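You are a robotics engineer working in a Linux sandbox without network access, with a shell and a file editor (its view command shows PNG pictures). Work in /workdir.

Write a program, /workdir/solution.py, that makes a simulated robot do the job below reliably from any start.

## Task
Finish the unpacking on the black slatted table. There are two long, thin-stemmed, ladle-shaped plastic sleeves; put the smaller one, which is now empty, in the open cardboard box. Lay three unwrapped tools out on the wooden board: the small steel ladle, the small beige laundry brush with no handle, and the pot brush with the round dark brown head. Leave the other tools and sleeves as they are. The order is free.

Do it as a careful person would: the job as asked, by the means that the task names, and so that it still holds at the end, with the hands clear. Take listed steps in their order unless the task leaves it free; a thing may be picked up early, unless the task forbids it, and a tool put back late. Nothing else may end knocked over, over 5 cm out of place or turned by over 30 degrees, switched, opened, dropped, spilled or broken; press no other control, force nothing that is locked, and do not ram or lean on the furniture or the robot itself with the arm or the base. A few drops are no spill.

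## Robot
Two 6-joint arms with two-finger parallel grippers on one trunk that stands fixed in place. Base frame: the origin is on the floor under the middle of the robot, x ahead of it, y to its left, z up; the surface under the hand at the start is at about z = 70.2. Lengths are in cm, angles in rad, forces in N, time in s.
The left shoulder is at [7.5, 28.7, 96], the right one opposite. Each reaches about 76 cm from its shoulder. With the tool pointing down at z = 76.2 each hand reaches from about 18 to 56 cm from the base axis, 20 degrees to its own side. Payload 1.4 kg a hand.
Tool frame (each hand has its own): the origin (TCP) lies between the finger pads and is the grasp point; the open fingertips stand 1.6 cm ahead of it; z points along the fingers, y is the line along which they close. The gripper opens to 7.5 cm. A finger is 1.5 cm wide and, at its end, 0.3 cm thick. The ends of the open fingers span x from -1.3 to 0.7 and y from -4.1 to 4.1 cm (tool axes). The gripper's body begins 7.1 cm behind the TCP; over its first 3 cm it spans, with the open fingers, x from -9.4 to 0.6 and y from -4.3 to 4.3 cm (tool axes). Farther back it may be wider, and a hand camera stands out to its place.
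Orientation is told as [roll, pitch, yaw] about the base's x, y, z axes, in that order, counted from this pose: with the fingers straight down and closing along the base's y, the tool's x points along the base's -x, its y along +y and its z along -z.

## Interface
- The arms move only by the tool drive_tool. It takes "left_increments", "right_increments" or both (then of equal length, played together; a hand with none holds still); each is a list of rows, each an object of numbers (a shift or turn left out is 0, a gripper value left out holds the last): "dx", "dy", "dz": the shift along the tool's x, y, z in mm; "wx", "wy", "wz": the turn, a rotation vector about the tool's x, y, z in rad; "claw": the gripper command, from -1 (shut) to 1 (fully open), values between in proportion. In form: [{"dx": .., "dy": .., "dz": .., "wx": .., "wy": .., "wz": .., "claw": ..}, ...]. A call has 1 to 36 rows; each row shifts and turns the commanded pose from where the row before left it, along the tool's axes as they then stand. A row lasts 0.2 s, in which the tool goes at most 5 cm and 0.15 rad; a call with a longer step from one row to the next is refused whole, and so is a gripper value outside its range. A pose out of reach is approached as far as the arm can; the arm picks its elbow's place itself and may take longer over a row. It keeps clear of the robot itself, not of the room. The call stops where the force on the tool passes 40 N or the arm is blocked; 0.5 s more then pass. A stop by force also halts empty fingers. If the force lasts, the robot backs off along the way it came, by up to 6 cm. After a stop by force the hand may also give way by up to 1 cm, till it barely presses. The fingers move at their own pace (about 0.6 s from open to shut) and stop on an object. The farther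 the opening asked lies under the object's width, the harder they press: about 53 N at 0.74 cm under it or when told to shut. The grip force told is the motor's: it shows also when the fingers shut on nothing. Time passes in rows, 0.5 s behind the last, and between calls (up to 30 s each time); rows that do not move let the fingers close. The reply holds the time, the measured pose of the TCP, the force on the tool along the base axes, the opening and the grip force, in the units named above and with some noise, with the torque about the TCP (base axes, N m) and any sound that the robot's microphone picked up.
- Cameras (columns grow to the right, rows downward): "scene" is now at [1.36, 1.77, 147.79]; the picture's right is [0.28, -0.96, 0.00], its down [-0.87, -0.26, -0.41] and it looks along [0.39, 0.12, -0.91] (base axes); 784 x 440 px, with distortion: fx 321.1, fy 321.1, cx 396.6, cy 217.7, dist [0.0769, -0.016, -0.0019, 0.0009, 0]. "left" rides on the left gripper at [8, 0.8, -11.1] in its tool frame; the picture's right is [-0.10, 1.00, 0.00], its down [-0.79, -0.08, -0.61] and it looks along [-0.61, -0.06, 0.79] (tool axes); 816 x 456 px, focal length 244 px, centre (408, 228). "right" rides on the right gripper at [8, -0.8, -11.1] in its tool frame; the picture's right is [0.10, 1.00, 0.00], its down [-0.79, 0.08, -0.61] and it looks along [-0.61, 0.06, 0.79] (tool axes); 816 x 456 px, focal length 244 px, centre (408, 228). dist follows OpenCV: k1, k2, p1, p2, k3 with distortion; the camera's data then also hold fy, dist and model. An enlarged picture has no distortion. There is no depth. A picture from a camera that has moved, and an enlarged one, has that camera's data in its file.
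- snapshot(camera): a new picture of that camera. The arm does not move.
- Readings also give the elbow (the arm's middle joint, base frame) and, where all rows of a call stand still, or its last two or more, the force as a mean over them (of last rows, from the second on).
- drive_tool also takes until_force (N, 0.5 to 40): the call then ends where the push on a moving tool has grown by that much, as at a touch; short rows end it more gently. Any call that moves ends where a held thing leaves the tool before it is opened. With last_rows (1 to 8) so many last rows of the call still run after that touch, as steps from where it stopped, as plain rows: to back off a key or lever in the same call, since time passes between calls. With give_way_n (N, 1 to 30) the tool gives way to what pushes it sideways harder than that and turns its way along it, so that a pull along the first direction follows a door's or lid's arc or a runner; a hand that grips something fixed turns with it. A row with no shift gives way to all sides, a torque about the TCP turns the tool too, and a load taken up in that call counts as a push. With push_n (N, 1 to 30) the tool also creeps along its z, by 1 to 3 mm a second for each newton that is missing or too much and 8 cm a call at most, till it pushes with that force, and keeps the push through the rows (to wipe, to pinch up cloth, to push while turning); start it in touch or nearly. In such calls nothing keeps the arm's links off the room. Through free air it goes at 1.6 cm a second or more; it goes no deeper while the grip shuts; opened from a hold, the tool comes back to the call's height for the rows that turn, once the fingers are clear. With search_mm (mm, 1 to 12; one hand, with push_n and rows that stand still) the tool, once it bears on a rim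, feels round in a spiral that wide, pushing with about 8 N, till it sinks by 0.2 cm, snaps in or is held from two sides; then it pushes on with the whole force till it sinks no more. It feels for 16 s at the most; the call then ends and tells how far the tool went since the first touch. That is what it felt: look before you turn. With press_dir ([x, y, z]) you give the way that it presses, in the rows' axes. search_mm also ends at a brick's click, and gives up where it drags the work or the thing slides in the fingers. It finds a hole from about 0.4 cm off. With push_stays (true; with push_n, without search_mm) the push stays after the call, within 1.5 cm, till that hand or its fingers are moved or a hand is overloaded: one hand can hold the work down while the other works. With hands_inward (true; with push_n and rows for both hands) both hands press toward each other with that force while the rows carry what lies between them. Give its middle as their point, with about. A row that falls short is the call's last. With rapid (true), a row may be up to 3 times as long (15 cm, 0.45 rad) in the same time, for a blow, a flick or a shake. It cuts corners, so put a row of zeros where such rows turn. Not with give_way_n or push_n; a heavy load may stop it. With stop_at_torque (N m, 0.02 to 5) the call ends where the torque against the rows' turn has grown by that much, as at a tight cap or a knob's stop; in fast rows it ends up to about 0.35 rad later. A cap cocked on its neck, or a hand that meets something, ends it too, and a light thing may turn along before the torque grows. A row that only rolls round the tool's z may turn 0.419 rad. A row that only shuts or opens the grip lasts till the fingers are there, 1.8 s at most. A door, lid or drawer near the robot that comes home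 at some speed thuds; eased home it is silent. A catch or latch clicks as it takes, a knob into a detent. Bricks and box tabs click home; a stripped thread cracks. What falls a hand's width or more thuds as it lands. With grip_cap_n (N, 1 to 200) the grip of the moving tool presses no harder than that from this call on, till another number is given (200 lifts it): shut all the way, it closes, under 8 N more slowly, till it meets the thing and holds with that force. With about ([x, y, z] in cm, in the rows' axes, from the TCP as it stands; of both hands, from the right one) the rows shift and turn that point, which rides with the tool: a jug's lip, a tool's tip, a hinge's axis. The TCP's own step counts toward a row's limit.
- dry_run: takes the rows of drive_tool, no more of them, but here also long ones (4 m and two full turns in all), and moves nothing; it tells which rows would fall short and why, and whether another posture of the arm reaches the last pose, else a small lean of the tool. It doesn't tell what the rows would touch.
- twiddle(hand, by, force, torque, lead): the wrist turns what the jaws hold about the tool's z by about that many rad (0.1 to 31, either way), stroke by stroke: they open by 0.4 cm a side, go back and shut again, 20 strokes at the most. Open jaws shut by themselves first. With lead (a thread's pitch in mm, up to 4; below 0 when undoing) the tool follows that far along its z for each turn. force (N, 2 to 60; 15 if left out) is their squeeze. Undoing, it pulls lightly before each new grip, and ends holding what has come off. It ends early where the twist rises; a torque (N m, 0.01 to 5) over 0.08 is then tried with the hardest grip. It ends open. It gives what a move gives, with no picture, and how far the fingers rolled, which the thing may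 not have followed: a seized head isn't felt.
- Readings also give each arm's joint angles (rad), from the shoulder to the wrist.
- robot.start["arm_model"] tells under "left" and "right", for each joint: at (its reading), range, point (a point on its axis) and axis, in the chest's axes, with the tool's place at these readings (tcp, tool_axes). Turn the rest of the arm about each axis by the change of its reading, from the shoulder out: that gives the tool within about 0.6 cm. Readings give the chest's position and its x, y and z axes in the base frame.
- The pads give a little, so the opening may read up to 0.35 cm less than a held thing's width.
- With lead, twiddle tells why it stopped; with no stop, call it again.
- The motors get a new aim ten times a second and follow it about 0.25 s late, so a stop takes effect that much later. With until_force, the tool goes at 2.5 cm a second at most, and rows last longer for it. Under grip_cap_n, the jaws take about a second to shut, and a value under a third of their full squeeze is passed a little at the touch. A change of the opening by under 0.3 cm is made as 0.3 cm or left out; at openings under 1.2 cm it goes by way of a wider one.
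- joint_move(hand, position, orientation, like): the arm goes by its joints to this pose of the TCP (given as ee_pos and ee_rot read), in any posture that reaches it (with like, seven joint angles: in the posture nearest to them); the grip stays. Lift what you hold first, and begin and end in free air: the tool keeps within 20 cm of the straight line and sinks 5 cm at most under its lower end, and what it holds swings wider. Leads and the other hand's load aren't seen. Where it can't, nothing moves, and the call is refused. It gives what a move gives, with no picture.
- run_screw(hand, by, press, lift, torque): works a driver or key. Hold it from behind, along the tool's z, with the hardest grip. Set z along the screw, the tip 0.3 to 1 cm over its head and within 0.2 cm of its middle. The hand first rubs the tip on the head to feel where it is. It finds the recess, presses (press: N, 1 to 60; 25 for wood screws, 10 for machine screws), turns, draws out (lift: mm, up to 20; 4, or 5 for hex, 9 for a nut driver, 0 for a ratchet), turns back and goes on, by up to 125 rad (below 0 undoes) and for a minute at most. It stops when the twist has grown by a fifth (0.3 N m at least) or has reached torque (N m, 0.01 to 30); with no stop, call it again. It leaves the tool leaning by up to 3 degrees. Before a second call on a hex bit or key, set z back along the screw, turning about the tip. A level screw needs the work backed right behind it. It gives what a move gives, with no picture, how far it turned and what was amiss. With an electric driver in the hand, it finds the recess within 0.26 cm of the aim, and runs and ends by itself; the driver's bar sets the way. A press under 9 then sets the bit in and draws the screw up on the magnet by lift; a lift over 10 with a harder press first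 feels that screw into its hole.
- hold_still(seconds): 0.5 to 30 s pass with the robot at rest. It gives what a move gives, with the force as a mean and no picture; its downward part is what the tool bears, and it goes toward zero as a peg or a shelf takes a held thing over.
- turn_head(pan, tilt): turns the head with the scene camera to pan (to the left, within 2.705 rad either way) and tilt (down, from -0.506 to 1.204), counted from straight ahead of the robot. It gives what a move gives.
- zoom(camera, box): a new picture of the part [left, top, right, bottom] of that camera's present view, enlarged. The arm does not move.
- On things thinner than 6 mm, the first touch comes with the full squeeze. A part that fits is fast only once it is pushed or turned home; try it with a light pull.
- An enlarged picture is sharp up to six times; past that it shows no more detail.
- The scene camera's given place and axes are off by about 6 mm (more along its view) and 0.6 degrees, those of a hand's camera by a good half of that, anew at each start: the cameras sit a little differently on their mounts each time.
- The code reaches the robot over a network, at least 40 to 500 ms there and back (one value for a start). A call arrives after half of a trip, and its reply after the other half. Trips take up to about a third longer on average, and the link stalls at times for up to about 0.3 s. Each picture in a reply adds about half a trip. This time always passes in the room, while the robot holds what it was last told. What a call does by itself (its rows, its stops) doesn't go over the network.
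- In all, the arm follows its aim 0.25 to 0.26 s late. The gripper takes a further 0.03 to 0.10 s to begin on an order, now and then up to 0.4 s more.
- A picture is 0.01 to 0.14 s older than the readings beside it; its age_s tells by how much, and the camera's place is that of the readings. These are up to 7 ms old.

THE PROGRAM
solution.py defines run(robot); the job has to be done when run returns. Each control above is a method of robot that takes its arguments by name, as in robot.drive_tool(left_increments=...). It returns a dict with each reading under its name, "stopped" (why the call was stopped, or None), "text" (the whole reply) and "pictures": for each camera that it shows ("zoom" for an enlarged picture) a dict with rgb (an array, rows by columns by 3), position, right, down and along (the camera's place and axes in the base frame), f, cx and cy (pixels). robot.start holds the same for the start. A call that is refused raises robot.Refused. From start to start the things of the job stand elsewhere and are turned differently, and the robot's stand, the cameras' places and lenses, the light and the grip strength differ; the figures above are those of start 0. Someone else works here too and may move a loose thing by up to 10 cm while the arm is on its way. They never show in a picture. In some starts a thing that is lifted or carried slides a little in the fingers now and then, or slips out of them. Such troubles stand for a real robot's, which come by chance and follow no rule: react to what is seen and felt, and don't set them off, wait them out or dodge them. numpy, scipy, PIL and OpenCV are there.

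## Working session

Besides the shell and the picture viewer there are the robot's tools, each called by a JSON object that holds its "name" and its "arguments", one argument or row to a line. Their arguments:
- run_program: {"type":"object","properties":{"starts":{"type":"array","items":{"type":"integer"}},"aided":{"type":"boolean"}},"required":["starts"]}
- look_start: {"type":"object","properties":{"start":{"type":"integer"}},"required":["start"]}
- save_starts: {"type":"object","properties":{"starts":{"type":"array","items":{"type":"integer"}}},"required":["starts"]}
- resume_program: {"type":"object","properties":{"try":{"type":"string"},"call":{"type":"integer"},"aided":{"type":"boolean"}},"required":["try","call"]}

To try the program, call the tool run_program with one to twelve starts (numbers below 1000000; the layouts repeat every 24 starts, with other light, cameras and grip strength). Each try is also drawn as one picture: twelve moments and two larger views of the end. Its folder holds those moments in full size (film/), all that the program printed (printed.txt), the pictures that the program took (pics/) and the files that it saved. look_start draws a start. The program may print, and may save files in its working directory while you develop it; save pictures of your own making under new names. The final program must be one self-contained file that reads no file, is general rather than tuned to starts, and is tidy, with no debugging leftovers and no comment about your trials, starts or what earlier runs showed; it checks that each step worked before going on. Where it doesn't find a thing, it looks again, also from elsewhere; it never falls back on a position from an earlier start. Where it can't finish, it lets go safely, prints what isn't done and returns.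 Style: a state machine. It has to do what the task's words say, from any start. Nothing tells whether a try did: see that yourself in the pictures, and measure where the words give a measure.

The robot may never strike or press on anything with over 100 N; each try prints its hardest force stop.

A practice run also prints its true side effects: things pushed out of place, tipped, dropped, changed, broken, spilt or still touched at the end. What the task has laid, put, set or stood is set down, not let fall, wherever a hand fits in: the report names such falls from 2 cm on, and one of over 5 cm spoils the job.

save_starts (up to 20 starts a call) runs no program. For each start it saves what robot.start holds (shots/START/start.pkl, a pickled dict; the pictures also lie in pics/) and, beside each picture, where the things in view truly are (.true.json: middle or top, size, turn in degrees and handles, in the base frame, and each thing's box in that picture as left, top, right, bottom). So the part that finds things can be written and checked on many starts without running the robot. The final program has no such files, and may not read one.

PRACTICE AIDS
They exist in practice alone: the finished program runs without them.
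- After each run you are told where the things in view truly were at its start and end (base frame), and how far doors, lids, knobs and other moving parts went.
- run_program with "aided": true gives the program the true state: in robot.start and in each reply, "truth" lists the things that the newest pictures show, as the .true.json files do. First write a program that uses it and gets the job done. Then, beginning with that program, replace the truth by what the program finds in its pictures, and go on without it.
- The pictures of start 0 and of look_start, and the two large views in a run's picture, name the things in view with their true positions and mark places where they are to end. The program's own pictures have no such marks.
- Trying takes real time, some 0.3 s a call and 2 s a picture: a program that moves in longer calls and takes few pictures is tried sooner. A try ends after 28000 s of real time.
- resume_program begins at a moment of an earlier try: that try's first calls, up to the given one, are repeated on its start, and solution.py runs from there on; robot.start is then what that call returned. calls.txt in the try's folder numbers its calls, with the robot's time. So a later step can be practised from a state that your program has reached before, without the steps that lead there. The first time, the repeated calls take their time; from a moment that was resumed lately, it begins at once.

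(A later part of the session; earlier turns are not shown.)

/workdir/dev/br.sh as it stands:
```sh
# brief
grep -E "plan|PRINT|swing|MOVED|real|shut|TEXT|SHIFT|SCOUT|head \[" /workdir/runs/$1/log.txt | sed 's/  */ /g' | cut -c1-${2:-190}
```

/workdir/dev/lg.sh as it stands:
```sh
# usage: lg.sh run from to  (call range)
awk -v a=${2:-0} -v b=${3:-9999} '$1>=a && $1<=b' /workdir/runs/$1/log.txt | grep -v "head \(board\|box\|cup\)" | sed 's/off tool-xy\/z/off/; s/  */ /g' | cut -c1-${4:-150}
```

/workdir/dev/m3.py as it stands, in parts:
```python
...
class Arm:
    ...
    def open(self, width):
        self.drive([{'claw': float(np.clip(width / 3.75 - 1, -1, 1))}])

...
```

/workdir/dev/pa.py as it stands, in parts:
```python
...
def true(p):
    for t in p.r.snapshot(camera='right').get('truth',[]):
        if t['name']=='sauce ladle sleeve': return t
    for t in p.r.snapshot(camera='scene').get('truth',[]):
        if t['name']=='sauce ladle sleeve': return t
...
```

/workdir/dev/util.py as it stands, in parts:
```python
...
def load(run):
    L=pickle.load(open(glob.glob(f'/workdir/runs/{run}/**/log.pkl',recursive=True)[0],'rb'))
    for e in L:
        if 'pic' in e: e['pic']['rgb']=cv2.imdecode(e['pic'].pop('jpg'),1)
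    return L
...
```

```bash
cd /workdir/dev && cat m5.py tail.py
```

```text
# ------------------------------------------------------------------ the state machine

class Job:
    """Each state is a method that does one step, checks it and returns the next state."""

    ORDER = ('laundry brush', 'ladle', 'sleeve', 'pot brush')
    TRIES = 8          # moves begun for any one thing
    TROUBLES = 25      # interruptions in all
    PARKED = 1.2       # the swing at which an arm is out of the way and out of sight

    def __init__(self, robot):
        self.robot = robot
        self.arms = [Arm(robot, 'left'), Arm(robot, 'right')]
        self.head = Head(robot)
        self.world = World()
        self.tries, self.scouted = Counter(), Counter()
        self.troubles = 0
        self.plan = None
        self.seen = None    # the pose of the thing that is being taken, as the hand sees it
        self.load = None    # while a thing is held: (name, its pose as taken, the hand's frame then)
        self.swing = 0.0    # how far it has swung down in the fingers since
        self.middle = None

    def run(self):
        state = self.begin
        while state:
            try:
                state = state()
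            except (Interrupted, self.robot.Refused) as trouble:
                print('Interrupted in %s: %s' % (state.__name__, trouble))
                self.troubles += 1
                if self.troubles > self.TROUBLES + 3:
                    state = self.report
                else:
                    state = self.recover if self.troubles < self.TROUBLES else self.finish

    @property
    def arm(self):
        return self.plan.hold.arm

    def travel(self, arm, frame):
        arm.follow(route(self.world, arm, frame, self.load))

    def park(self, but=None):
        for arm in self.arms:
            home = arm.forward(arm.stance(arm.side * self.PARKED))
            if arm is not but and np.linalg.norm(arm.aim[0] - home[0]) > 1:
                self.travel(arm, arm.real(home))
                if arm.adrift:
                    arm.stand(arm.side * self.PARKED)

    # -- getting to know the place

    def begin(self):
        for arm in self.arms:
            if arm.read[0][2] < 96:
                arm.stand(arm.nearest(arm.read)[0])
        self.park()
        return self.orient

    def orient(self):
        """Turn the head until the board and the box are found, then face the work."""
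        poses = self.world.poses
        for pan in (0.0, -0.7, 0.7, -1.4, 1.4):
            self.head.face(pan)
            view = [self.head.corrected(self.head.raw_overview())]
            for name in ('board', 'box'):
                if name not in poses:
                    self.world.find(view, name, Pose(*55 * level(pan)[:2], 0), 55)
            if 'board' in poses and 'box' in poses:
                self.head.face(np.arctan2(*(poses['board'].at + poses['box'].at)[1::-1]))
                self.middle = Pose(*52 * level(self.head.pan)[:2], 0)
                return self.calibrate
        return self.finish

    def calibrate(self):
        """Show the board or the box to each hand and both to the head, and bring the views to agree."""
        poses, shots = self.world.poses, []
        for arm in self.arms:
            name = min(('board', 'box'), key=lambda n: np.linalg.norm(poses[n].at - arm.shoulder))
            pose, size = poses[name], BOARD if name == 'board' else BOX
            offset = (pose.at - arm.shoulder)[:2]
            heading, distance = np.arctan2(*offset[::-1]), np.linalg.norm(offset)
            if distance > 75:
                continue
            depth = abs(level(heading - pose.yaw)[:2]) @ size[:2]
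            lean = 0.7 * ramp(distance, 45, 70)
            above = pose.at + (size[2] + 12) * UP - (depth - 7) * level(heading)
            arm.open(5.0)
            self.travel(arm, (above, tool_axes(heading, lean)))
            picture = arm.raw_picture()
            arm.mount = -midway_of_fingers(picture, arm.read, arm.opening)
            shots.append((arm, name, picture, arm.read, refine([picture], name, refine([picture], name, pose)[1])[1]))
            self.park()
        before = dict(poses)
        self.head.raw_overview()
        for name in ('board', 'box'):
            picture = self.head.raw_close_up(poses[name].at + 4 * UP)
            seen = self.world.find([self.head.corrected(p) for p in (self.head.wide, picture)], name)
            if not seen or seen.distance(before[name]) > 2:
                raise Interrupted('the %s has moved' % name)
            shots.append((self.head, name, picture, None, seen))
        poses.update(calibrate(self.head, self.arms, {name: poses[name] for name in ('board', 'box')}, shots))
        return self.survey

    def survey(self):
        """With the arms out of the way, find everything anew."""
        self.park()
        pictures = self.head.pictures()
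        for name in MODELS:
            if not self.world.find(pictures, name, self.middle, 55) and name in GRIPS:
                self.world.poses.pop(name, None)
        self.world.map_table(pictures, self.middle)
        return self.choose

    def scout(self):
        """Look for what the head can't see with the hand cameras, from all round."""
        missing = [name for name in self.ORDER if name not in self.world.poses]
        self.scouted.update(missing)
        for arm in self.arms:
            arm.open(7.5)
            for swing in (1.2, 0.4, -0.3, -0.9):
                self.travel(arm, arm.forward(arm.stance(arm.side * swing)))
                picture = arm.picture()
                below = Pose(*arm.frame[0][:2], 0)
                missing = [name for name in missing if not self.world.find([picture], name, below, 30)]
                if not missing:
                    break
            self.park()
            if not missing:
                break
        return self.choose

    # -- deciding

    def choose(self):
        todo = [name for name in self.ORDER if not self.world.in_place(name)]
        if any(name not in self.world.poses and self.scouted[name] < 3 for name in todo):
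            return self.scout
        return self.approach if any(self.adopt_plan(name) for name in todo) else self.finish

    def adopt_plan(self, name):
        ready = name in self.world.poses and self.tries[name] < self.TRIES
        plan = ready and Planner(self.world, self.arms, name).plan()
        if plan:
            self.plan = plan
            self.tries[name] += 1
        return plan

    def replan(self):
        """Find a place for what the hand holds: its goal if that can be reached, else bare table."""
        name, pose, _ = self.load
        self.tries[name] += 1
        if self.tries[name] > self.TRIES + 2:
            return self.finish
        planner = Planner(self.world, self.arms, name)
        holds = [(1, 0, self.plan.hold)]
        plan = not self.swing and planner.pair_up(pose, holds, planner.targets) or planner.relay(pose, holds)
        self.plan = plan or self.plan._replace(target=pose)
        return self.carry

    # -- moving one thing

    def pick_frame(self, height=0.0):
        plan = self.plan
        return moved(hold_frame(plan.name, self.seen, plan.hold, plan.drag), height * UP)

    def put_frame(self, height=0.0):
        _, pose, frame = self.load
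        return moved(ride(frame, pose, self.plan.target), height * UP)

    def approach(self):
        self.seen = self.world.poses[self.plan.name]
        self.park(but=self.arm)
        self.arm.open(7.5)
        self.travel(self.arm, self.pick_frame(6.0))
        return self.align

    def look_closely(self):
        """Find the thing in the hand's picture; the brushes are bulky enough to show their height too."""
        name, picture = self.plan.name, self.arm.picture()
        bulky, resting = name.endswith('brush'), self.world.poses[name]
        seen = bulky and fit_in_space(picture, name, self.seen)
        if not seen:
            seen = resting = self.world.find([picture], name, lenience=0.12)
            if seen and bulky:    # the laundry brush looks too round from here to tell its turn
                seen = fit_in_space(picture, name, seen if name == 'pot brush' else seen._replace(yaw=self.seen.yaw))
        if not seen:
            raise Interrupted('the hand does not see the %s' % name)
        self.seen = seen
        self.world.poses[name] = seen._replace(z=resting.z, pitch=resting.pitch)

    def align(self):
        """Come down over the thing in steps, looking at it from the hand each time."""
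        name, planned = self.plan.name, self.seen
        for step, height in enumerate((6.0, 3.4, 3.4, 3.4)):
            expected = self.seen
            self.arm.settle(self.pick_frame(height), tries=3 if step else 1)
            self.look_closely()
            found = self.world.poses[name]
            if found.distance(planned) > 4 or abs(wrap(found.yaw - planned.yaw)) > 0.4 or found.z != planned.z:
                return self.approach if self.adopt_plan(name) else self.survey
            if self.arm.ease(self.pick_frame()) < -0.25 and self.adopt_plan(name):
                return self.approach
            if step and self.seen.distance(expected) < 0.6:
                break
        self.arm.settle(self.pick_frame(3.4))
        return self.drag if self.plan.drag else self.grasp

    def grasp(self):
        name, arm, grip = self.plan.name, self.arm, GRIPS[self.plan.name]
        goal = self.pick_frame()
        arm.open(grip.opening)
        arm.settle(goal, tries=5, within=0.25)
        off = arm.frame[0] - goal[0]
        if off[2] > 1.1:
            raise Interrupted('the fingers did not get down round the %s' % name)
        arm.relax()
        (arm.pinch if name == 'sleeve' else arm.shut)(grip.force)
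        if not grip.widths[0] < arm.opening < grip.widths[1]:
            raise Interrupted('the fingers closed to %.1f cm on the %s' % (arm.opening, name))
        sideways = goal[1][:, 1]
        taken = self.seen._replace(z=self.world.poses[name].z)
        self.load = name, taken, moved(goal, off - (off @ sideways) * sideways)
        arm.top_pace = LADEN_PACE
        return self.carry

    def drag(self):
        """Press lightly on the brush and draw it over the table."""
        name, arm, target = self.plan.name, self.arm, self.plan.target
        pose, start = self.seen, self.pick_frame()
        arm.open(DRAG_OPENING)
        arm.settle(moved(start, 1.2 * UP))
        height = arm.frame[0][2]
        for pressed in np.arange(1, 8) * 0.6:
            arm.nudge(-0.6 * UP)
            if pressed - (height - arm.frame[0][2]) > 1.2 and arm.frame[0][2] < start[0][2] + 0.7:
                break
        shift = (target.at - pose.at) * [1, 1, 0]
        arm.nudge(shift * (1 + 1.5 / np.linalg.norm(shift)), wrap(target.yaw - pose.yaw) * UP)
        arm.nudge(5 * UP - 0.7 * shift / np.linalg.norm(shift))
        self.world.poses[name] = target
        return self.survey

    def holding(self):
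        low, high = GRIPS[self.load[0]].widths
        return self.arm.squeeze > 0.5 and 0.7 * low < self.arm.opening < high + 0.5

    def retake(self):
        """Put back what resists being lifted and close the fingers on it anew."""
        self.tries[self.plan.name] += 1
        self.arm.settle(self.pick_frame(), tries=2, within=0.3)
        self.load, self.arm.top_pace = None, FREE_PACE
        return self.grasp

    def carry(self):
        name = self.plan.name
        hover = self.put_frame(18.0 if name == 'pot brush' or self.plan.target.z == BOX_FLOOR else 5.0)
        self.travel(self.arm, hover)
        if not self.holding():
            raise Interrupted('the %s is no longer in the hand' % name)
        if self.swing:
            return self.lay_down
        if name == 'pot brush' and self.has_swung() or self.destination_moved():
            return self.replan
        return self.set_down

    def has_swung(self):
        """Look whether the pot brush hangs head down in the fingers; if so, note how it is held now."""
        (name, pose, taken), now, hold = self.load, self.arm.frame, self.plan.hold
        picture = reposed(self.arm.picture(), now[0], taken[1] @ now[1].T, taken[0] - now[0])
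        self.swing, place = swing_of_pot_brush(picture, pose, hold.place)
        self.load = name, pose, moved(taken, (place - hold.place) * pose.axes[:, 0])
        self.plan = self.plan._replace(hold=hold._replace(place=place))
        return self.swing > 0

    def destination_moved(self):
        """Look whether the board or box under the target is still where it was."""
        if self.plan.target.z not in (BOX_FLOOR, BOARD_TOP):
            return False
        picture = self.head.corrected(self.head.raw_overview())
        self.arm.blot_out(picture)
        return self.world.has_moved([picture], 'box' if self.plan.name == 'sleeve' else 'board')

    def lay_down(self):
        """Stand the hanging brush on its head, then draw the handle back and down till it lies flat."""
        arm, target, (position, axes) = self.arm, self.plan.target, self.put_frame()
        rim, across = target.outward([7.6, 0, 0.9]), level(target.yaw - np.pi / 2)
        righting = np.clip(self.swing - 1.2, 0, 0.6)
        frames = [(rim + turn(share * (righting - self.swing) * across) @ (position - rim) - 0.7 * share * UP,
                   turn(share * righting * across) @ axes) for share in np.linspace(1, 0, 16)]
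        self.travel(arm, moved(frames[0], 3 * UP))
        arm.follow([arm.nearest(arm.reckoned(frame)) for frame in frames], FINE_PACE)
        self.swing = 0.0
        return self.set_down

    def set_down(self):
        name, arm = self.plan.name, self.arm
        if self.plan.target.z == BOX_FLOOR:
            above = arm.frame[0][2] - self.put_frame()[0][2]
            arm.settle(self.put_frame(np.clip(above, 2.0, 15.0)), tries=1, within=0.5)
        arm.settle(self.put_frame(2.0), tries=2, within=0.3)
        arm.settle(self.put_frame(-0.3), tries=4, within=0.3)
        arm.relax()
        if self.destination_moved():
            return self.replan
        if arm.frame[0][2] > self.put_frame()[0][2] + 1.7:
            raise Interrupted('the %s does not come down to its place' % name)
        self.let_go()
        self.world.poses[name] = self.plan.target
        self.world.laid.add(name)
        self.world.fallen.discard(name)
        return self.survey

    def let_go(self):
        self.load, self.swing, self.arm.top_pace = None, 0.0, FREE_PACE
        self.arm.open(GRIPS[self.plan.name].release)
        self.arm.nudge(4 * UP)

    # -- trouble and the end

    def recover(self):
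        if self.middle is None:
            return self.begin
        if self.world.table is None:
            self.park()
            return self.calibrate
        if self.load:
            self.arm.note(self.robot.hold_still(seconds=1.0))
            if self.holding():
                self.arm.top_pace = max(CREEP_PACE, self.arm.top_pace / 5)
                barely_lifted = np.linalg.norm(self.arm.frame[0] - self.load[2][0]) < 6
                if barely_lifted and self.tries[self.plan.name] < self.TRIES:
                    return self.retake
                if self.plan.name == 'sleeve' and np.hypot(*(self.arm.frame[0] - self.put_frame()[0])[:2]) < 5:
                    return self.set_down
                self.arm.nudge(2 * UP)
                return self.replan
            self.world.fallen |= {self.plan.name} & set(TOOLS)
        if self.plan:
            self.let_go()
        return self.survey

    def finish(self):
        """Put back what is still held and take the hands away."""
        if self.load:
            self.plan = self.plan._replace(target=self.load[1])
            self.travel(self.arm, self.put_frame(0.3))
            self.let_go()
        self.park()
        return self.report

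    def report(self):
        ready = 'board' in self.world.poses and 'box' in self.world.poses
        left = [name for name in self.ORDER if not (ready and self.world.in_place(name))]
        print('Not done: %s.' % ', '.join(left) if left else 'Done: the sleeve is in the box, the tools on the board.')


def run(robot):
    Job(robot).run()


# ---- dev logging
import pickle as _pk, time as _tm
_N={'board':'wooden board','box':'dispatch carton','sleeve':'sauce ladle sleeve','ladle':'sauce ladle','laundry brush':'laundry brush','pot brush':'coir pot brush','cup':'paper cup'}
class _Spy:
    def __init__(s,r): s._r=r; s.start=r.start; s.Refused=r.Refused; s.truth={}; s.t=0; s.calls=0; s.t0=_tm.time(); s.see(r.start)
    def see(s,r):
        s.t=r.get('time',s.t)
        for t in r.get('truth') or []:
            if t['name']=='laundry brush' and any(u['name']=='laundry brush sleeve' and np.hypot(*np.subtract(u['centre'],t['centre'])[:2])<2.5 for u in r['truth']): continue
            o=s.truth.get(t['name'])
            if o and 'sleeve' not in t['name'] and t['name'] not in('sauce ladle','laundry brush','coir pot brush') and np.linalg.norm(np.subtract(o['centre'],t['centre']))>.25: _log('SHIFT',t['name'],_f(np.subtract(t['centre'],o['centre'])),r.get('right_ee_pos'),r.get('left_ee_pos'))
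            s.truth[t['name']]=t
        return r
    def __getattr__(s,k):
        def f(**kw):
            if s.t>1100 or _tm.time()-s.t0>3600: raise RuntimeError('watchdog')
            s.calls+=1; r=s.see(getattr(s._r,k)(**kw))
            if 'out of reach' in r.get('text',''): _log('TEXT',[l for l in r['text'].split('\n') if 'out of reach' in l][0][:200])
            return r
        return f
_L=[];_P=[];_S=[None];_pics={}
def _log(*a): _L.append('%3d %5.1f '%(_S[0].calls,_S[0].t)+' '.join(str(x) for x in a))
def _f(v,d=1): return '['+' '.join('%.*f'%(d,x) for x in v)+']'
def _terr(name,pose):
    t=_S[0].truth.get(_N[name])
    if not t or not pose: return ''
    c=np.array(t['centre'][:2]); y=np.radians(t.get('yaw',0))
    if name=='sleeve':
        k=np.array(t['corners']); a=(k[0]+k[1])/2; b=(k[2]+k[3])/2; c=((a+b)/2)[:2]; y=np.arctan2(*(a-b)[1::-1])
    if name=='pot brush' and t['tilt']>10: c=c+.47*level(y)[:2]
    return 'err '+_f([*(pose.at[:2]-c),np.degrees(wrap(pose.yaw-y,MODELS[name].period))])
def _keep(p):
    k=id(p['rgb'])
    if k not in _pics: _pics[k]=(p['rgb'],len(_pics),cv2.imencode('.jpg',p['rgb'],[1,95])[1],cv2.imencode('.png',p['clear'])[1])
    return {**{a:b for a,b in p.items() if a not in('rgb','clear')},'id':_pics[k][1]}
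def _patch():
    f0=World.find; b0=World.best_of; sc=[]
    def best_of(s,*a): r=b0(s,*a); sc.append(round(r[0],2)); return r
    def find(s,pictures,name,*a,**k):
        sc.clear(); last=s.poses.get(name); ps=dict(s.poses); r=f0(s,pictures,name,*a,**k)
        _P.append(dict(pics=[_keep(p) for p in pictures],name=name,last=last and tuple(last),found=r and tuple(r),truth=dict(_S[0].truth),poses={n:tuple(p) for n,p in ps.items()}))
        _log('  find#%d'%(len(_P)-1),'hand' if pictures[0]['position'][2]<135 else 'head',name,sc,r and _f([r.x,r.y,np.degrees(r.yaw),r.z]),_terr(name,r)); return r
    World.find=find; World.best_of=best_of
    s0=Arm.settle
    def settle(s,goal,*a,**k):
        s0(s,goal,*a,**k); p,R=s.frame; _log('    settle',_f(goal[0]),'off tool-xy/z',_f([(p-goal[0])@np.cross(goal[1][:,1],UP),(p-goal[0])@goal[1][:,1],(p-goal[0])[2]],2),'rot',_f(np.degrees(turn_between(goal[1],R))),'lag',_f(s.read[0]-s.aim[0]))
    Arm.settle=settle
    m0=World.has_moved
    def hm(s,pictures,name):
        sc.clear(); last=s.poses[name]; st=map_around(pictures,name,last,4,.15).match(name,last,[last.yaw],.9,blur=1.5)[0][0]; r=m0(s,pictures,name); n=s.poses[name]
        _P.append(dict(pics=[_keep(p) for p in pictures],name=name,last=tuple(last),found=tuple(n),truth=dict(_S[0].truth),poses={}))
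        _log('  moved#%d'%(len(_P)-1),name,'stays %.2f'%st,sc,'MOVED' if r else '',_terr(name,n)); return r
    World.has_moved=hm
    w0=swing_of_pot_brush
    def sw(p,pose,place):
        r=w0(p,pose,place); _P.append(dict(pics=[_keep(p)],name='swing',last=tuple(pose),found=r,place=place,truth=dict(_S[0].truth))); t=_S[0].truth.get(_N['pot brush']) or {}
        _log('  swing#%d'%(len(_P)-1),_f([np.degrees(r[0]),r[1]]),'true tilt',t.get('tilt')); return r
    globals()['swing_of_pot_brush']=sw
    g0=fit_in_space
    def fis(p,n,f): g=g0(p,n,f); _P.append(dict(pics=[_keep(p)],name=n,last=tuple(f),found=g and tuple(g),truth=dict(_S[0].truth),poses={})); _log('  fit#%d'%(len(_P)-1),g and _f([g.x,g.y,np.degrees(g.yaw),g.z,np.degrees(g.pitch)]),_terr(n,g)); return g
    globals()['fit_in_space']=fis
    h0=Arm.shut
    def shut(s,f): h0(s,f); _log('    shut',s.opening)
    Arm.shut=shut
    p0=Arm.pinch
    def pinch(s,f): p0(s,f); _log('    shut pinch',s.opening,s.squeeze)
    Arm.pinch=pinch
    for n in 'begin orient calibrate survey scout choose replan approach align grasp drag retake carry lay_down set_down recover finish'.split():
        def mk(n,g):
            def st(s):
                t=_tm.process_time(); _log(n.upper()); r=g(s)
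                if n in('choose','replan','align') and s.plan and r.__name__ in('approach','carry'):
                    p=s.plan; _log('  plan',p.name,'drag' if p.drag else '',p.hold.arm.hand,'merit %.2f place %.1f head %.0f lean %.0f'%(p.merit,p.hold.place,np.degrees(p.hold.heading),np.degrees(p.hold.lean)),'->',_f([p.target.x,p.target.y,np.degrees(wrap(p.target.yaw)),p.target.z]),'cpu %.1f'%(_tm.process_time()-t))
                if n=='calibrate':
                    _log('  head',_f(s.head.offset[:3]),_f(np.degrees(s.head.offset[3:]),2),*[a.hand+_f(a.shift,2)+_f(np.degrees(a.twist))+'%.2f'%a.mount for a in s.arms],*[k+_terr(k,s.world.poses[k]) for k in('board','box')])
                return r
            st.__name__=n; return st
        setattr(Job,n,mk(n,getattr(Job,n)))
    c0=calibrate
    def cal(head,arms,poses,shots):
        _P.append(dict(name='cal',poses={n:tuple(p) for n,p in poses.items()},truth=dict(_S[0].truth),mounts=[a.mount for a in arms],wide=_keep(head.wide),shots=[('head' if o is head else o.hand,n,_keep(p),r,tuple(f)) for o,n,p,r,f in shots]))
        return c0(head,arms,poses,shots)
    globals()['calibrate']=cal
def run(robot):
    _S[0]=_Spy(robot); _patch(); pr=print
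    globals()['print']=lambda *a:(_log('PRINT',*a),pr(*a))
    try: Job(_S[0]).run()
    finally:
        _log('real %.0f s'%(_tm.time()-_S[0].t0)); open('log.txt','w').write('\n'.join(_L)+'\n'); _pk.dump((_P,{v[1]:v[2:] for v in _pics.values()}),open('finds.pkl','wb'))
```

```bash
cd /workdir/dev && ls ../runs | tail -12; ls ../runs/041_start1; cat ../runs/041_start1/log.txt; cat fv.py; cat sh.py; cat tq.py
```

```text
037_start15
038_start15
039_start15
040_start9
041_start1
041_start15
041_start19
041_start21
041_start26
041_start28
041_start29
041_start37
calls.txt
film
film.png
finds.pkl
log.txt
pics
printed.txt
solution.py
  0   0.0 BEGIN
  2   7.2 ORIENT
  4   9.1   find#0 head board [0.85] [76.3 -35.9 135.4 70.2] err [-0.1 0.9 0.4]
  4   9.1   find#1 head box [0.08] None 
  6  15.0   find#2 head box [0.37] None 
  8  20.2   find#3 head box [0.06] None 
 10  25.5   find#4 head box [0.23] None 
 12  32.0   find#5 head box [0.03] None 
 12  32.0 FINISH
 12  32.0 PRINT Not done: laundry brush, ladle, sleeve, pot brush.
 12  32.0 real 61 s
import sys,pickle,glob,cv2,numpy as np
from util import sheet
from m import *
N={'board':'wooden board','box':'dispatch carton','sleeve':'sauce ladle sleeve','ladle':'sauce ladle','laundry brush':'laundry brush','pot brush':'coir pot brush','cup':'paper cup'}
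def recs(run):
    P,I=pickle.load(open(glob.glob('/workdir/runs/%s*/finds.pkl'%run)[0],'rb'))
    def pic(p):
        if 'rgb' not in p: p['rgb']=cv2.imdecode(I[p['id']][0],1); p['clear']=cv2.imdecode(I[p['id']][1],0)
        return p
    return P,pic
def draw(p,name,pose,im=None,col=(0,255,0),s=1):
    im=cv2.resize(p['rgb'],None,fx=s,fy=s,interpolation=cv2.INTER_CUBIC) if im is None else im
    for _,pts in MODELS[name].parts:
        q=(project(p,Pose(*pose).outward(pts))+.5)*s-.5; q=q[(abs(q)<5000).all(1)]
        if len(q)>2: cv2.polylines(im,[cv2.convexHull(np.round(q).astype(np.int32))],True,col,1)
    return im
if __name__=='__main__':
    ims=[]
    for a in sys.argv[1:]:
        if '_' in a: P,pic=recs(a); continue
        r=P[int(a)]; pose=r['found'] or r['last']; name=r['name']
        if r['pics'][0]['position'][2]<135:
            p=pic(r['pics'][0]); im=np.uint8(255*(p['rgb']/255)**.7)
            if r['last']: draw(p,name,r['last'],im,(255,0,0))
            if r['found']: draw(p,name,r['found'],im)
            cs,_=cv2.findContours(255-p['clear'],0,2); cv2.drawContours(im,cs,-1,(0,200,255),1); im=im[:400,158:658].copy()
        else:
            ps=[pic(p) for p in r['pics']]; c=Pose(*pose); h=20 if name in('box','board') else 15
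            v=Map(ps,c.at[:2]-[h*1.25,h],c.at[:2]+[h*1.25,h],c.z+1.5,h/200); im=np.uint8(255*(np.clip(v.rgb,0,255)/255)**.7)
            for ps_,col in((r['last'],(255,0,0)),(r['found'],(0,255,0))):
                if ps_:
                    for _,pts in MODELS[name].parts: cv2.polylines(im,[cv2.convexHull(np.round(v.cells(Pose(*ps_).outward(pts))).astype(np.int32))],True,col,1)
        cv2.putText(im,a,(2,16),0,.6,(255,255,0)); ims.append(im)
    sheet(ims,'a',min(3,len(ims)))
# usage: sh.py run cols scale pic...
import sys,cv2,glob,numpy as np
from util import sheet
run,cols,sc=sys.argv[1],int(sys.argv[2]),float(sys.argv[3]); ims=[]
for a in sys.argv[4:]:
    f=(glob.glob(f'/workdir/runs/{run}/pics/{a}*.png') or glob.glob(f'/workdir/runs/{run}/{a}*.png'))[0]
    im=np.uint8(255*(cv2.imread(f)[:,:,::-1]/255)**.75).copy(); cv2.putText(im,a,(2,22),0,.8,(255,255,0),2); ims.append(im)
sheet(ims,'a',cols,sc)
# offline planner from a run record: tq.py run find# name [x y yaw]
from fv import *
import time
def world_of(run,k):
    P,pic=recs(run); r=P[k]; w=World(); w.poses={n:Pose(*p) for n,p in r['poses'].items()}; w.poses[r['name']]=Pose(*r['found'])
    ps=[pic(p) for p in r['pics']]; mid=Pose(*52*level(np.arctan2(*ps[0]['along'][1::-1]))[:2],0); w.map_table(ps,mid); return w
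class R:
    start={h+k:v for h in('left','right') for k,v in(('_ee_rot',[0,0,0]),('_ee_pos',[30,0,100]),('_opening',7.5),('_finger_force',0))}
arms=[Arm(R,'left'),Arm(R,'right')]
def show(p): return p and '%s %s merit %.2f place %.1f head %.0f lean %.0f -> %.1f %.1f %.0f %.1f'%('drag' if p.drag else '',p.hold.arm.hand,p.merit,p.hold.place,np.degrees(p.hold.heading),np.degrees(p.hold.lean),p.target.x,p.target.y,np.degrees(wrap(p.target.yaw)),p.target.z)
if __name__=='__main__':
    w=world_of(sys.argv[1],int(sys.argv[2])); name=sys.argv[3]
    if len(sys.argv)>4: w.poses[name]=Pose(float(sys.argv[4]),float(sys.argv[5]),np.radians(float(sys.argv[6])))
    t=time.time(); print(w.poses[name],show(Planner(w,arms,name).plan()),'%.1fs'%(time.time()-t))
```

```bash
cd /workdir/dev && sh br.sh 041_start26; echo; sh br.sh 041_start37
```

```text
 16 33.9 head [0.0 0.4 0.7] [-0.71 0.29 -0.04] left[0.07 -0.10 -0.32][-0.4 -1.6 0.8]-0.04 right[0.14 0.08 -0.52][-0.8 -0.9 -3.2]0.49 boarderr [0.0 0.3 0.5] boxerr [0.1 0.4 0.6]
 21 33.9 plan laundry brush drag right merit 0.93 place 0.0 head -55 lean 20 -> [56.0 -23.0 59.2 70.2] cpu 0.9
 48 98.5 plan laundry brush right merit 0.69 place 0.0 head 0 lean 10 -> [32.9 -27.6 -25.2 72.4] cpu 0.3
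 63 124.2 shut 6.07
 78 147.7 plan ladle right merit 0.25 place 0.5 head 180 lean 0 -> [34.1 -22.2 -173.0 72.4] cpu 0.5
 88 168.5 shut 1.56
102 189.6 plan sleeve right merit 0.53 place -2.0 head 0 lean 20 -> [29.9 20.2 76.3 70.8] cpu 0.1
117 216.8 PRINT Interrupted in grasp: stopped in row 3 (right hand): the held thing left the tool; the commanded pose is now the measured one
125 227.0 SCOUT
145 279.5 SCOUT
165 325.2 SCOUT
185 370.6 plan pot brush left merit 1.36 place -3.5 head 0 lean 46 -> [36.0 -13.0 15.0 70.2] cpu 3.4
200 394.9 SHIFT red-handled pot brush [-0.2 0.7 0.0] [17.15, -58.87, 101.17] [69.16, 25.67, 74.07]
200 394.9 shut 1.86
203 410.7 swing#78 [0.0 -3.5] true tilt 10
218 435.0 plan pot brush right merit 0.40 place -6.2 head 0 lean 10 -> [37.9 -32.2 14.6 72.4] cpu 0.8
234 468.2 shut 1.91
237 478.4 swing#88 [0.0 -6.2] true tilt 1
249 494.4 PRINT Not done: sleeve.
249 494.4 real 801 s

 16 36.3 head [0.1 -0.0 0.1] [0.22 0.44 -0.05] left[-0.11 0.08 -0.00][-0.7 -0.4 -1.7]0.08 right[0.08 -0.03 -0.07][-0.0 0.3 0.7]0.05 boarderr [0.5 -0.2 -0.5] boxerr [0.3 0.1 -0.9]
 21 36.3 plan laundry brush right merit 0.43 place 0.0 head -11 lean 41 -> [28.1 -28.4 77.3 72.4] cpu 0.4
 36 89.7 shut 6.26
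 50 117.0 plan sleeve right merit 0.69 place -0.8 head 0 lean 20 -> [36.2 14.8 8.4 70.8] cpu 0.4
 65 145.3 shut pinch 0.22 2.6
 69 158.9 PRINT Interrupted in set_down: stopped in row 3 (right hand): the held thing left the tool; the commanded pose is now the measured one
 81 187.8 SHIFT dispatch carton [-0.1 1.1 0.0] [35.46, 14.5, 73.38] [17.11, 58.85, 101.05]
 89 200.1 plan pot brush left merit 0.17 place -3.5 head 0 lean 54 -> [35.1 -23.9 -14.8 72.4] cpu 0.8
103 227.6 shut 1.87
106 243.5 swing#36 [0.0 -3.5] true tilt 3
124 273.2 PRINT Not done: ladle.
124 273.2 real 745 s
```

```bash
cd /workdir/dev && ls ../runs/041_start1/pics; python3 sh.py 041_start1 2 1 004_ 006_ 010_
```

```text
000_left.json
000_left.png
000_right.json
000_right.png
000_scene.json
000_scene.png
005_scene.json
005_scene.png
008_scene.json
008_scene.png
010_scene.json
010_scene.png
013_scene.json
013_scene.png
016_scene.json
016_scene.pngTraceback (most recent call last):
  File "/workdir/dev/sh.py", line 6, in <module>
    f=(glob.glob(f'/workdir/runs/{run}/pics/{a}*.png') or glob.glob(f'/workdir/runs/{run}/{a}*.png'))[0]
      ~~~~~~~~~~~~~~~~~~~~~~~~~~~~~~~~~~~~~~~~~~~~~~~~~~~~~~~~~~~~~~~~~~~~~~~~~~~~~~~~~~~~~~~~~~~~~~~^^^
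IndexError: list index out of range
```

View /workdir/pics/a.png

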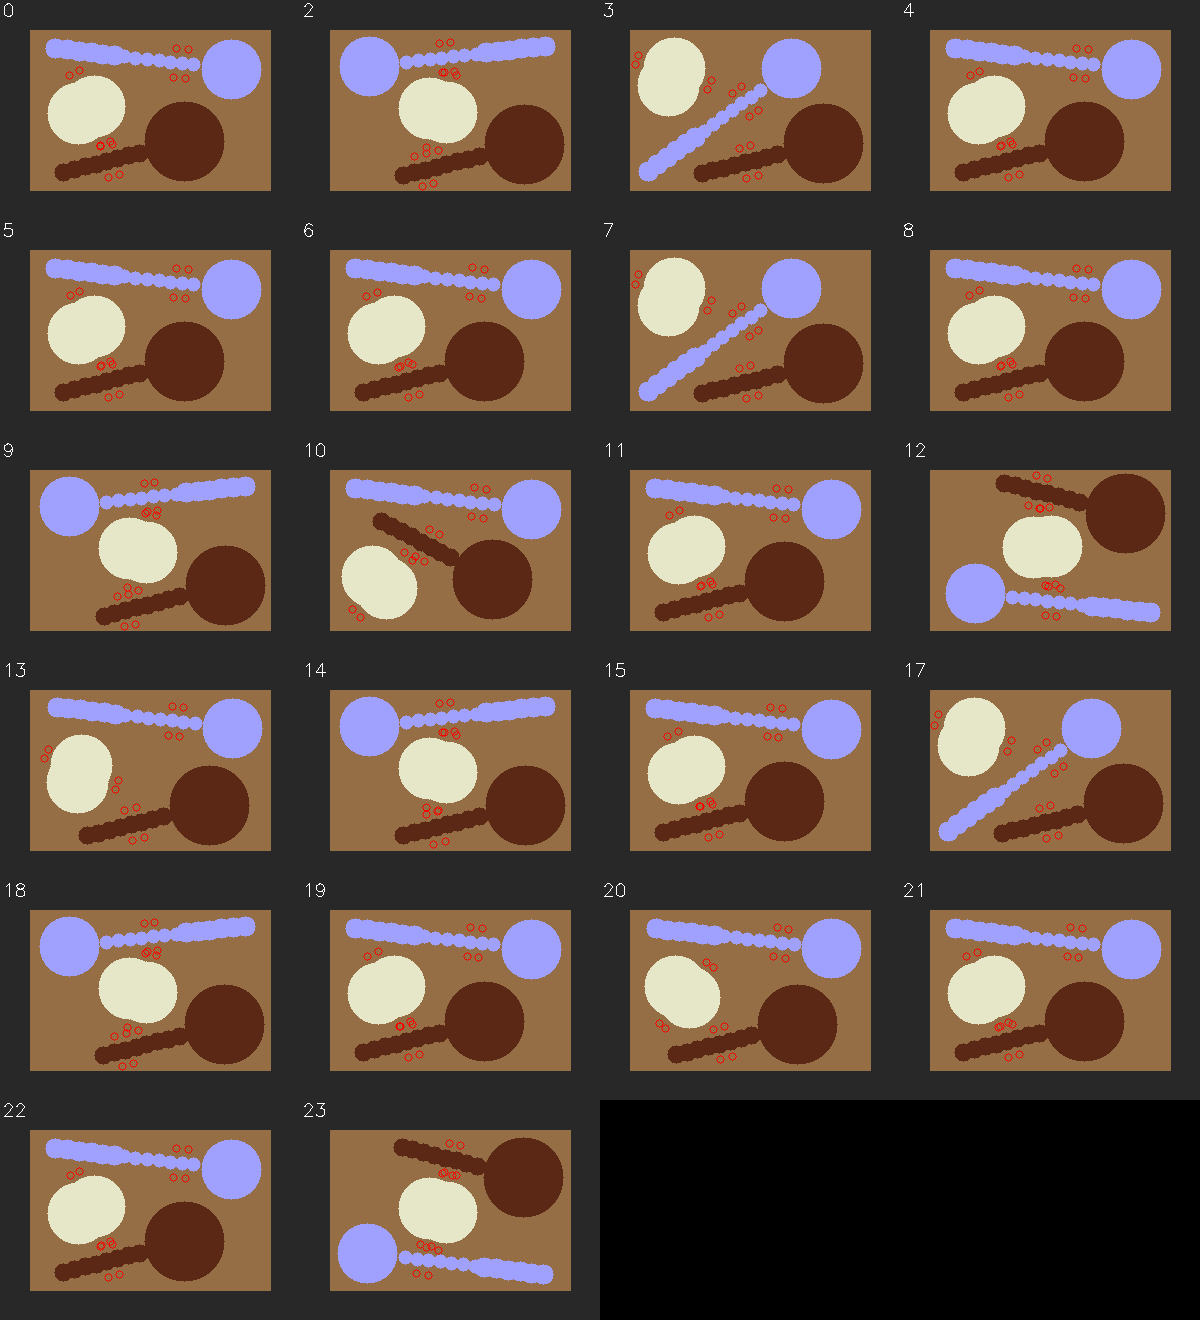

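```bash
cd /workdir/dev && python3 sh.py 041_start1 2 1 000_scene 005_ 008_ 013_
```

```text
(no output)
```

View /workdir/pics/a.png

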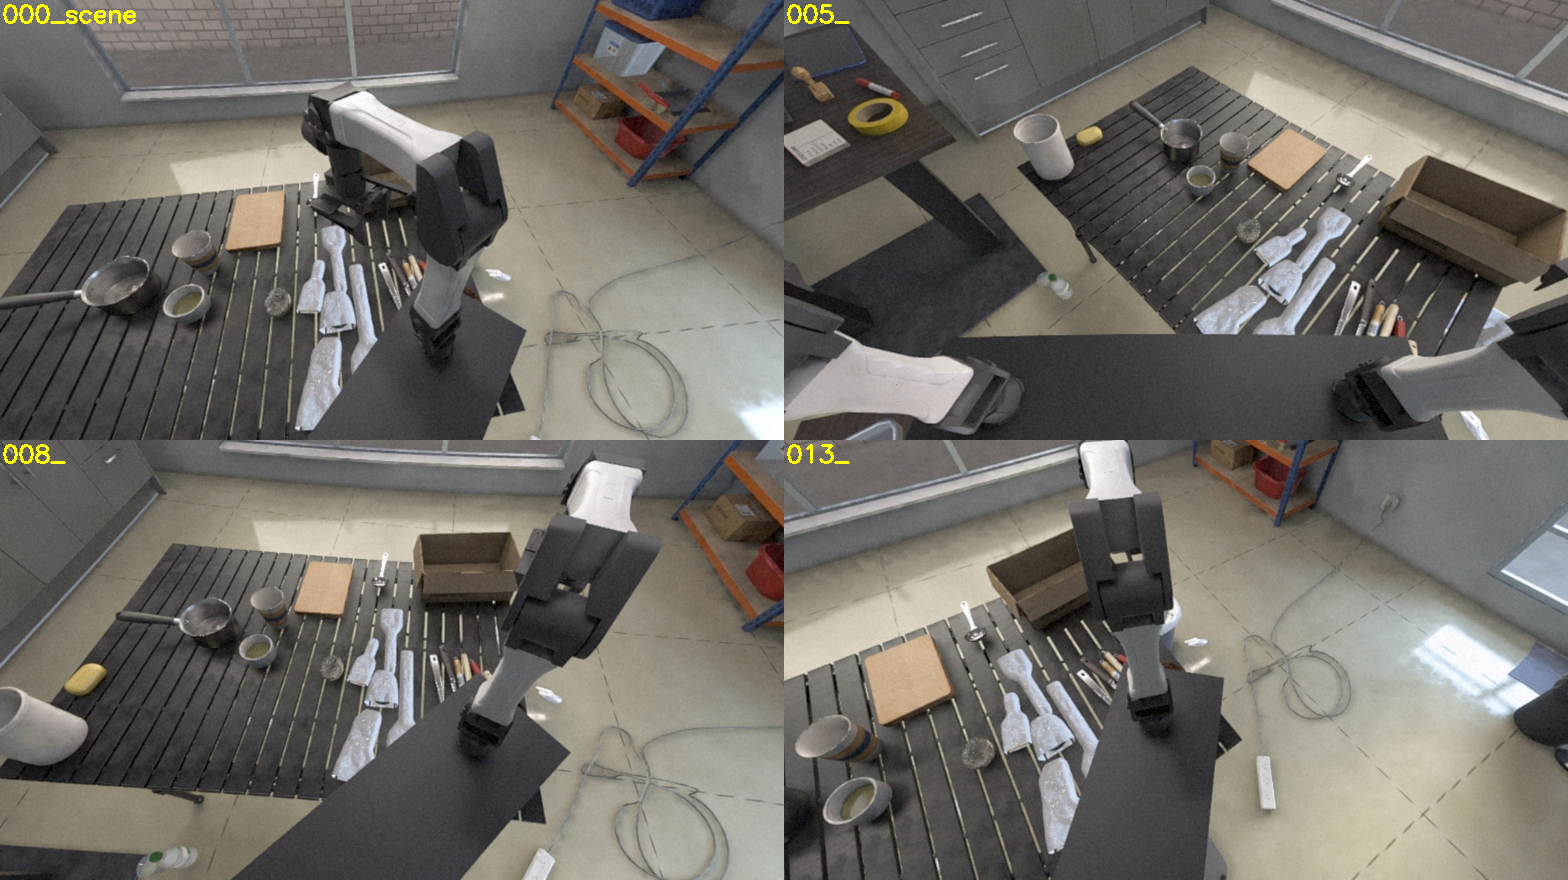

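```bash
cd /workdir && ls shots; ls runs | grep -E "start(1|25|49)$"; cat dev/tpall.sh; cat dev/tp.py | head -60
```

```text
0
1
10
11
12
13
14
15
17
18
19
2
20
21
22
23
25
3
4
5
6
7
8
9
002_start1
009_start1
013_start1
041_start1
export OMP_NUM_THREADS=1; rm -f /tmp/lay*.npy
python tp.py $1 > o1.txt 2>&1 & python tp.py $2 > o2.txt 2>&1; wait; cat o1.txt o2.txt
python -c "
import glob,numpy as np,util
util.sheet([np.load(f) for f in sorted(glob.glob('/tmp/lay*.npy'))],'a',4)"
import sys,time,pickle,numpy as np
from util import load,surveys
import m,tv
from m import *
def world_of(run):
    L=load(run); T=L[-1]['truth']; pics=[L[0]['pic']]+[e['pic'] for e in L if e['tag']=='tile']; cast=colour_cast(L[0]['pic']['rgb'])
    for p in pics: p['cast']=cast; p['clear']=np.full(p['rgb'].shape[:2],255,np.uint8); p['position']=np.array(p['position'])
    w=World()
    for n in tv.N: w.poses[n]=Pose(*tv.true(T,n))
    b=w.poses['board']; w.poses['cup']=Pose(b.x+15.5,b.y-12,0)
    return w,pics
class R: start=pickle.load(open('../shots/0/start.pkl','rb'))
def txt(p): return 'NONE' if not p else '%s%s %.2f x%.1f l%.0f>(%.0f,%.0f,%.0f)'%('D' if p.drag else '',p.hold.arm.hand[0],p.merit,p.hold.place,np.degrees(p.hold.lean),p.target.x,p.target.y,np.degrees(wrap(p.target.yaw)))
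if __name__=='__main__':
  for run in surveys():
    k=run.split('start')[1]
    if k=='1' or len(sys.argv)>1 and k not in sys.argv[1:]: continue
    w,pics=world_of(run); arms=[Arm(R,'left'),Arm(R,'right')]; t=time.time(); out=k.ljust(3)
    true=dict(w.poses); hands={}
    for n in w.poses: w.poses[n]=refine(pics,n,w.poses[n])[1]
    e=np.mean([w.poses[n].at-true[n].at for n in('sleeve','laundry brush','pot brush')],0)
    w.map_table(pics,Pose(52,-5,0)); w.poses=true; w.clutter[:,:2]-=e[:2]; w.table.low=w.table.low-e[:2]
    for n in Job.ORDER:
        for i in range(3):
            p=Planner(w,arms,n).plan(); out+=txt(p)+' '
            if not p: break
            fr=ride(hold_frame(n,w.poses[n],p.hold),w.poses[n],p.target); hands[n]=hand_pucks(fr,GRIPS[n].release)
            w.poses[n]=p.target
            if w.in_place(n): break
        out+='| '
    b=w.poses['board']; im=np.full((220,300,3),40,np.uint8); px=lambda q:tuple(np.round(b.inward([q[0],q[1],0])[:2]*[10,-10]+[150,110]).astype(int).tolist())
    cv2.rectangle(im,(30,30),(270,190),(150,110,70),-1)
    for n,c in zip(TOOLS,((230,230,200),(160,160,255),(90,40,20))):
        for q in posts_of(n,w.poses[n]): cv2.circle(im,px(q),int(q[2]*10),c,-1)
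        for q in hands.get(n,np.zeros((0,5)))[:4]: cv2.circle(im,px(q),int(q[2]*10),(255,0,0),1)
    cv2.putText(im,k,(2,16),0,.6,(255,255,255)); np.save('/tmp/lay%02d.npy'%int(k),im)
    print(out,'%.0fs'%(time.time()-t),flush=True)
```

{"name": "look_start", "arguments": {
  "start": 49
}}

```text
time: 0.0
left_ee_pos: [30.57, 30.04, 102.29]
left_ee_rot: [0.005, -0.002, -0.007]
left_force: [-0.1, -0.4, -0.7]
left_moment: [0.01, 0.01, 0.02]
left_opening: 7.51
left_finger_force: 0.2
left_joint angles: [0.003, 0.077, 0.0, 1.576, 1.489, 1.576, -0.003]
left_elbow: [9.99, 30.0, 122.3]
right_ee_pos: [30.39, -43.72, 102.35]
right_ee_rot: [0.004, -0.005, -0.003]
right_force: [0.5, -0.1, -0.3]
right_moment: [0.01, 0.0, 0.01]
right_opening: 7.51
right_finger_force: 0.0
right_joint angles: [-0.449, 0.19, 0.0, 1.443, 1.504, 1.566, -0.445]
right_elbow: [12.3, -33.0, 121.89]
chest position: [-0.01, -0.01, 96.0]
chest axes: [[1.0, 0.0, 0.0], [0.0, 1.0, 0.0], [0.0, 0.0, 1.0]]
head pan, tilt: [-0.808, 1.007]
pictures: runs/042_start49/pics/000_scene.png, runs/042_start49/pics/000_right.png, runs/042_start49/pics/000_left.png
```

View /workdir/runs/042_start49/pics/000_scene.png

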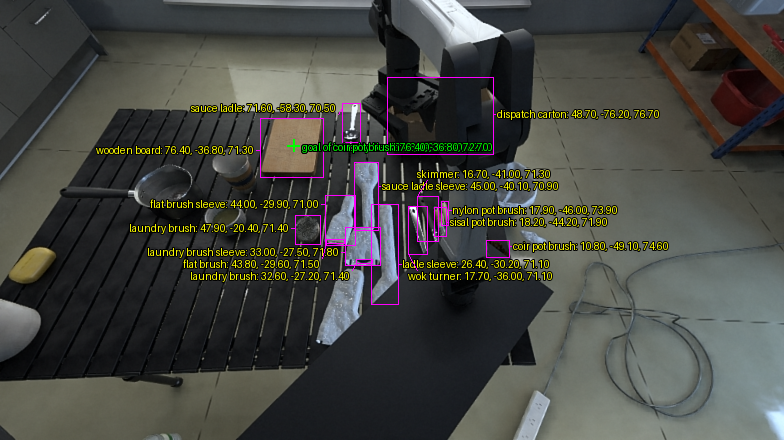

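```bash
cd /workdir && python3 - <<'E'
import json,glob
for s in (1,25):
    seen={}
    for f in sorted(glob.glob(f'shots/{s}/pics/*.true.json')):
        d=json.load(open(f)); 
        for t in (d if isinstance(d,list) else d.get('things',d.get('truth',[]))): seen[t['name']]=t
    print(s)
    for n,t in seen.items(): print('  ',n,t.get('centre'),t.get('yaw'),t.get('size'))
E
```

```text
1
   sauce ladle sleeve [45.0, -40.1, 70.9] None None
   dispatch carton [48.7, -76.2, 76.7] -128.0 [34.8, 22.7, 13.0]
   sauce ladle [71.6, -58.3, 70.5] 134.0 [21.7, 5.9, 4.2]
   wooden board [76.4, -36.8, 71.3] 135.0 [24.0, 16.0, 2.2]
   laundry brush [32.6, -27.2, 71.4] 137.0 [8.0, 6.4, 2.4]
   coir pot brush [10.8, -49.1, 74.6] 151.0 [17.5, 8.0, 3.3]
   nylon pot brush [17.9, -46.0, 73.9] 139.0 [26.9, 8.0, 3.3]
   laundry brush sleeve [33.0, -27.5, 71.8] None None
   ladle sleeve [26.4, -30.2, 71.1] None None
   skimmer [16.7, -41.0, 71.3] 150.0 [38.5, 9.0, 1.9]
   sisal pot brush [18.2, -44.2, 71.9] 144.0 [23.9, 8.0, 3.3]
   wok turner [17.7, -36.0, 71.1] 145.0 [36.6, 9.4, 3.4]
   red-handled pot brush [13.7, -49.2, 71.6] 156.0 [23.5, 8.0, 3.3]
   flat brush [43.8, -29.6, 71.5] 124.0 [14.6, 4.9, 0.9]
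   flat brush sleeve [44.0, -29.9, 71.0] None None
25
   sauce ladle sleeve [45.0, -40.1, 70.9] None None
   dispatch carton [48.7, -76.2, 76.7] -128.0 [34.8, 22.7, 13.0]
   sauce ladle [71.6, -58.3, 70.5] 134.0 [21.7, 5.9, 4.2]
   wooden board [76.4, -36.8, 71.3] 135.0 [24.0, 16.0, 2.2]
   laundry brush [32.6, -27.2, 71.4] 137.0 [8.0, 6.4, 2.4]
   coir pot brush [10.8, -49.1, 74.6] 151.0 [17.5, 8.0, 3.3]
   nylon pot brush [17.9, -46.0, 73.9] 139.0 [26.9, 8.0, 3.3]
   ladle sleeve [26.4, -30.2, 71.1] None None
   laundry brush sleeve [33.0, -27.5, 71.8] None None
   wok turner [17.7, -36.0, 71.1] 145.0 [36.6, 9.4, 3.4]
   sisal pot brush [18.2, -44.2, 71.9] 144.0 [23.9, 8.0, 3.3]
   skimmer [16.7, -41.0, 71.3] 150.0 [38.5, 9.0, 1.9]
   shoe brush [22.9, -15.1, 71.9] 126.0 [16.5, 3.6, 3.4]
   shoe brush sleeve [24.7, -13.8, 71.4] None None
   red-handled pot brush [13.7, -49.2, 71.6] 156.0 [23.5, 8.0, 3.3]
```

```bash
cd /workdir/dev && sh lg.sh 041_start37 16 21; sh lg.sh 041_start37 45 50; sh lg.sh 041_start37 58 90; sh lg.sh 041_start37 120 125
```

```text
 16 36.3 head [0.1 -0.0 0.1] [0.22 0.44 -0.05] left[-0.11 0.08 -0.00][-0.7 -0.4 -1.7]0.08 right[0.08 -0.03 -0.07][-0.0 0.3 0.7]0.05 boarderr [0.5 -0.2
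 16 36.3 SURVEY
 21 36.3 find#8 head sleeve [0.76] [55.3 -3.7 4.0 70.2] err [0.2 -0.2 0.3]
 21 36.3 find#9 head ladle [0.65] [22.9 -9.4 9.0 70.2] err [-0.4 -0.1 0.0]
 21 36.3 find#10 head laundry brush [0.88] [65.9 -20.5 65.2 70.2] err [0.4 -0.5 -1.8]
 21 36.3 find#11 head pot brush [0.73] [74.0 27.0 15.1 73.1] err [0.8 -0.3 -0.9]
 21 36.3 CHOOSE
 21 36.3 plan laundry brush right merit 0.43 place 0.0 head -11 lean 41 -> [28.1 -28.4 77.3 72.4] cpu 0.4
 21 36.3 APPROACH
 50 117.0 find#19 head sleeve [0.75] [55.2 -3.7 4.0 70.2] err [0.1 -0.2 0.3]
 50 117.0 find#20 head ladle [0.65] [22.9 -9.4 9.0 70.2] err [-0.4 -0.1 0.0]
 50 117.0 find#21 head laundry brush [0.88] [28.1 -28.6 71.3 72.4] err [0.2 -0.2 -4.7]
 50 117.0 find#22 head pot brush [0.73] [74.0 27.0 15.1 73.1] err [0.8 -0.3 -0.9]
 50 117.0 CHOOSE
 50 117.0 plan sleeve right merit 0.69 place -0.8 head 0 lean 20 -> [36.2 14.8 8.4 70.8] cpu 0.4
 50 117.0 APPROACH
 58 134.8 find#24 hand sleeve [0.71] [54.7 -2.5 2.0 70.2] err [-0.4 0.9 -1.7]
 61 138.4 settle [53.9 -2.5 75.6] off [-0.00 -0.00 0.14] rot [-0.0 -0.2 -0.1] lag [-0.1 -0.3 -0.6]
 61 138.4 GRASP
 64 143.6 settle [53.9 -2.5 72.2] off [-0.03 0.09 0.12] rot [0.0 0.0 -0.1] lag [0.2 0.1 0.9]
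 65 145.3 shut pinch 0.22 2.6
 65 145.3 CARRY
 68 156.2 moved#25 box stays 0.37 [0.42] err [0.3 -0.0 0.1]
 68 156.2 SET_DOWN
 69 158.9 PRINT Interrupted in set_down: stopped in row 3 (right hand): the held thing left the tool; the commanded pose is now the measured one
 69 158.9 RECOVER
 70 160.6 SET_DOWN
 71 162.8 settle [35.4 14.7 87.9] off [0.00 -0.08 0.42] rot [-0.1 -0.2 -0.0] lag [0.0 -0.1 0.4]
 74 177.6 settle [35.4 14.7 74.9] off [0.18 0.20 0.16] rot [-0.3 -0.4 0.2] lag [0.3 0.4 1.4]
 78 183.4 settle [35.4 14.7 72.6] off [-0.05 -0.05 0.50] rot [0.2 0.1 -0.2] lag [-0.0 0.1 2.2]
 80 185.3 moved#26 box stays 0.25 [0.29] err [0.3 -0.0 0.1]
 81 187.8 SHIFT dispatch carton [-0.1 1.1 0.0] [35.46, 14.5, 73.38] [17.11, 58.85, 101.05]
 82 189.9 SURVEY
 89 200.1 find#30 head sleeve [] [34.7 16.2 174.1 70.8] err [-2.0 0.4 152.6]
 89 200.1 find#31 head ladle [0.65] [22.9 -9.4 8.0 70.2] err [-0.4 -0.1 -1.0]
 89 200.1 find#32 head laundry brush [0.88] [28.1 -28.6 71.3 72.4] err [0.2 -0.2 -4.7]
 89 200.1 find#33 head pot brush [0.73] [74.0 27.0 15.1 73.1] err [0.8 -0.3 -0.9]
 89 200.1 CHOOSE
 89 200.1 plan pot brush left merit 0.17 place -3.5 head 0 lean 54 -> [35.1 -23.9 -14.8 72.4] cpu 0.8
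 89 200.1 APPROACH
124 273.2 find#42 head sleeve [] [34.4 16.3 174.1 70.8] err [-2.4 0.6 152.8]
124 273.2 find#43 head ladle [0.65] [22.9 -9.4 9.0 70.2] err [-0.4 -0.1 0.0]
124 273.2 find#44 head laundry brush [0.88] [28.1 -28.6 71.3 72.4] err [0.2 -0.2 -4.7]
124 273.2 find#45 head pot brush [0.7] [36.5 -24.2 -23.8 72.4] err [0.2 -0.3 -0.8]
124 273.2 CHOOSE
124 273.2 FINISH
124 273.2 PRINT Not done: ladle.
124 273.2 real 745 s
```

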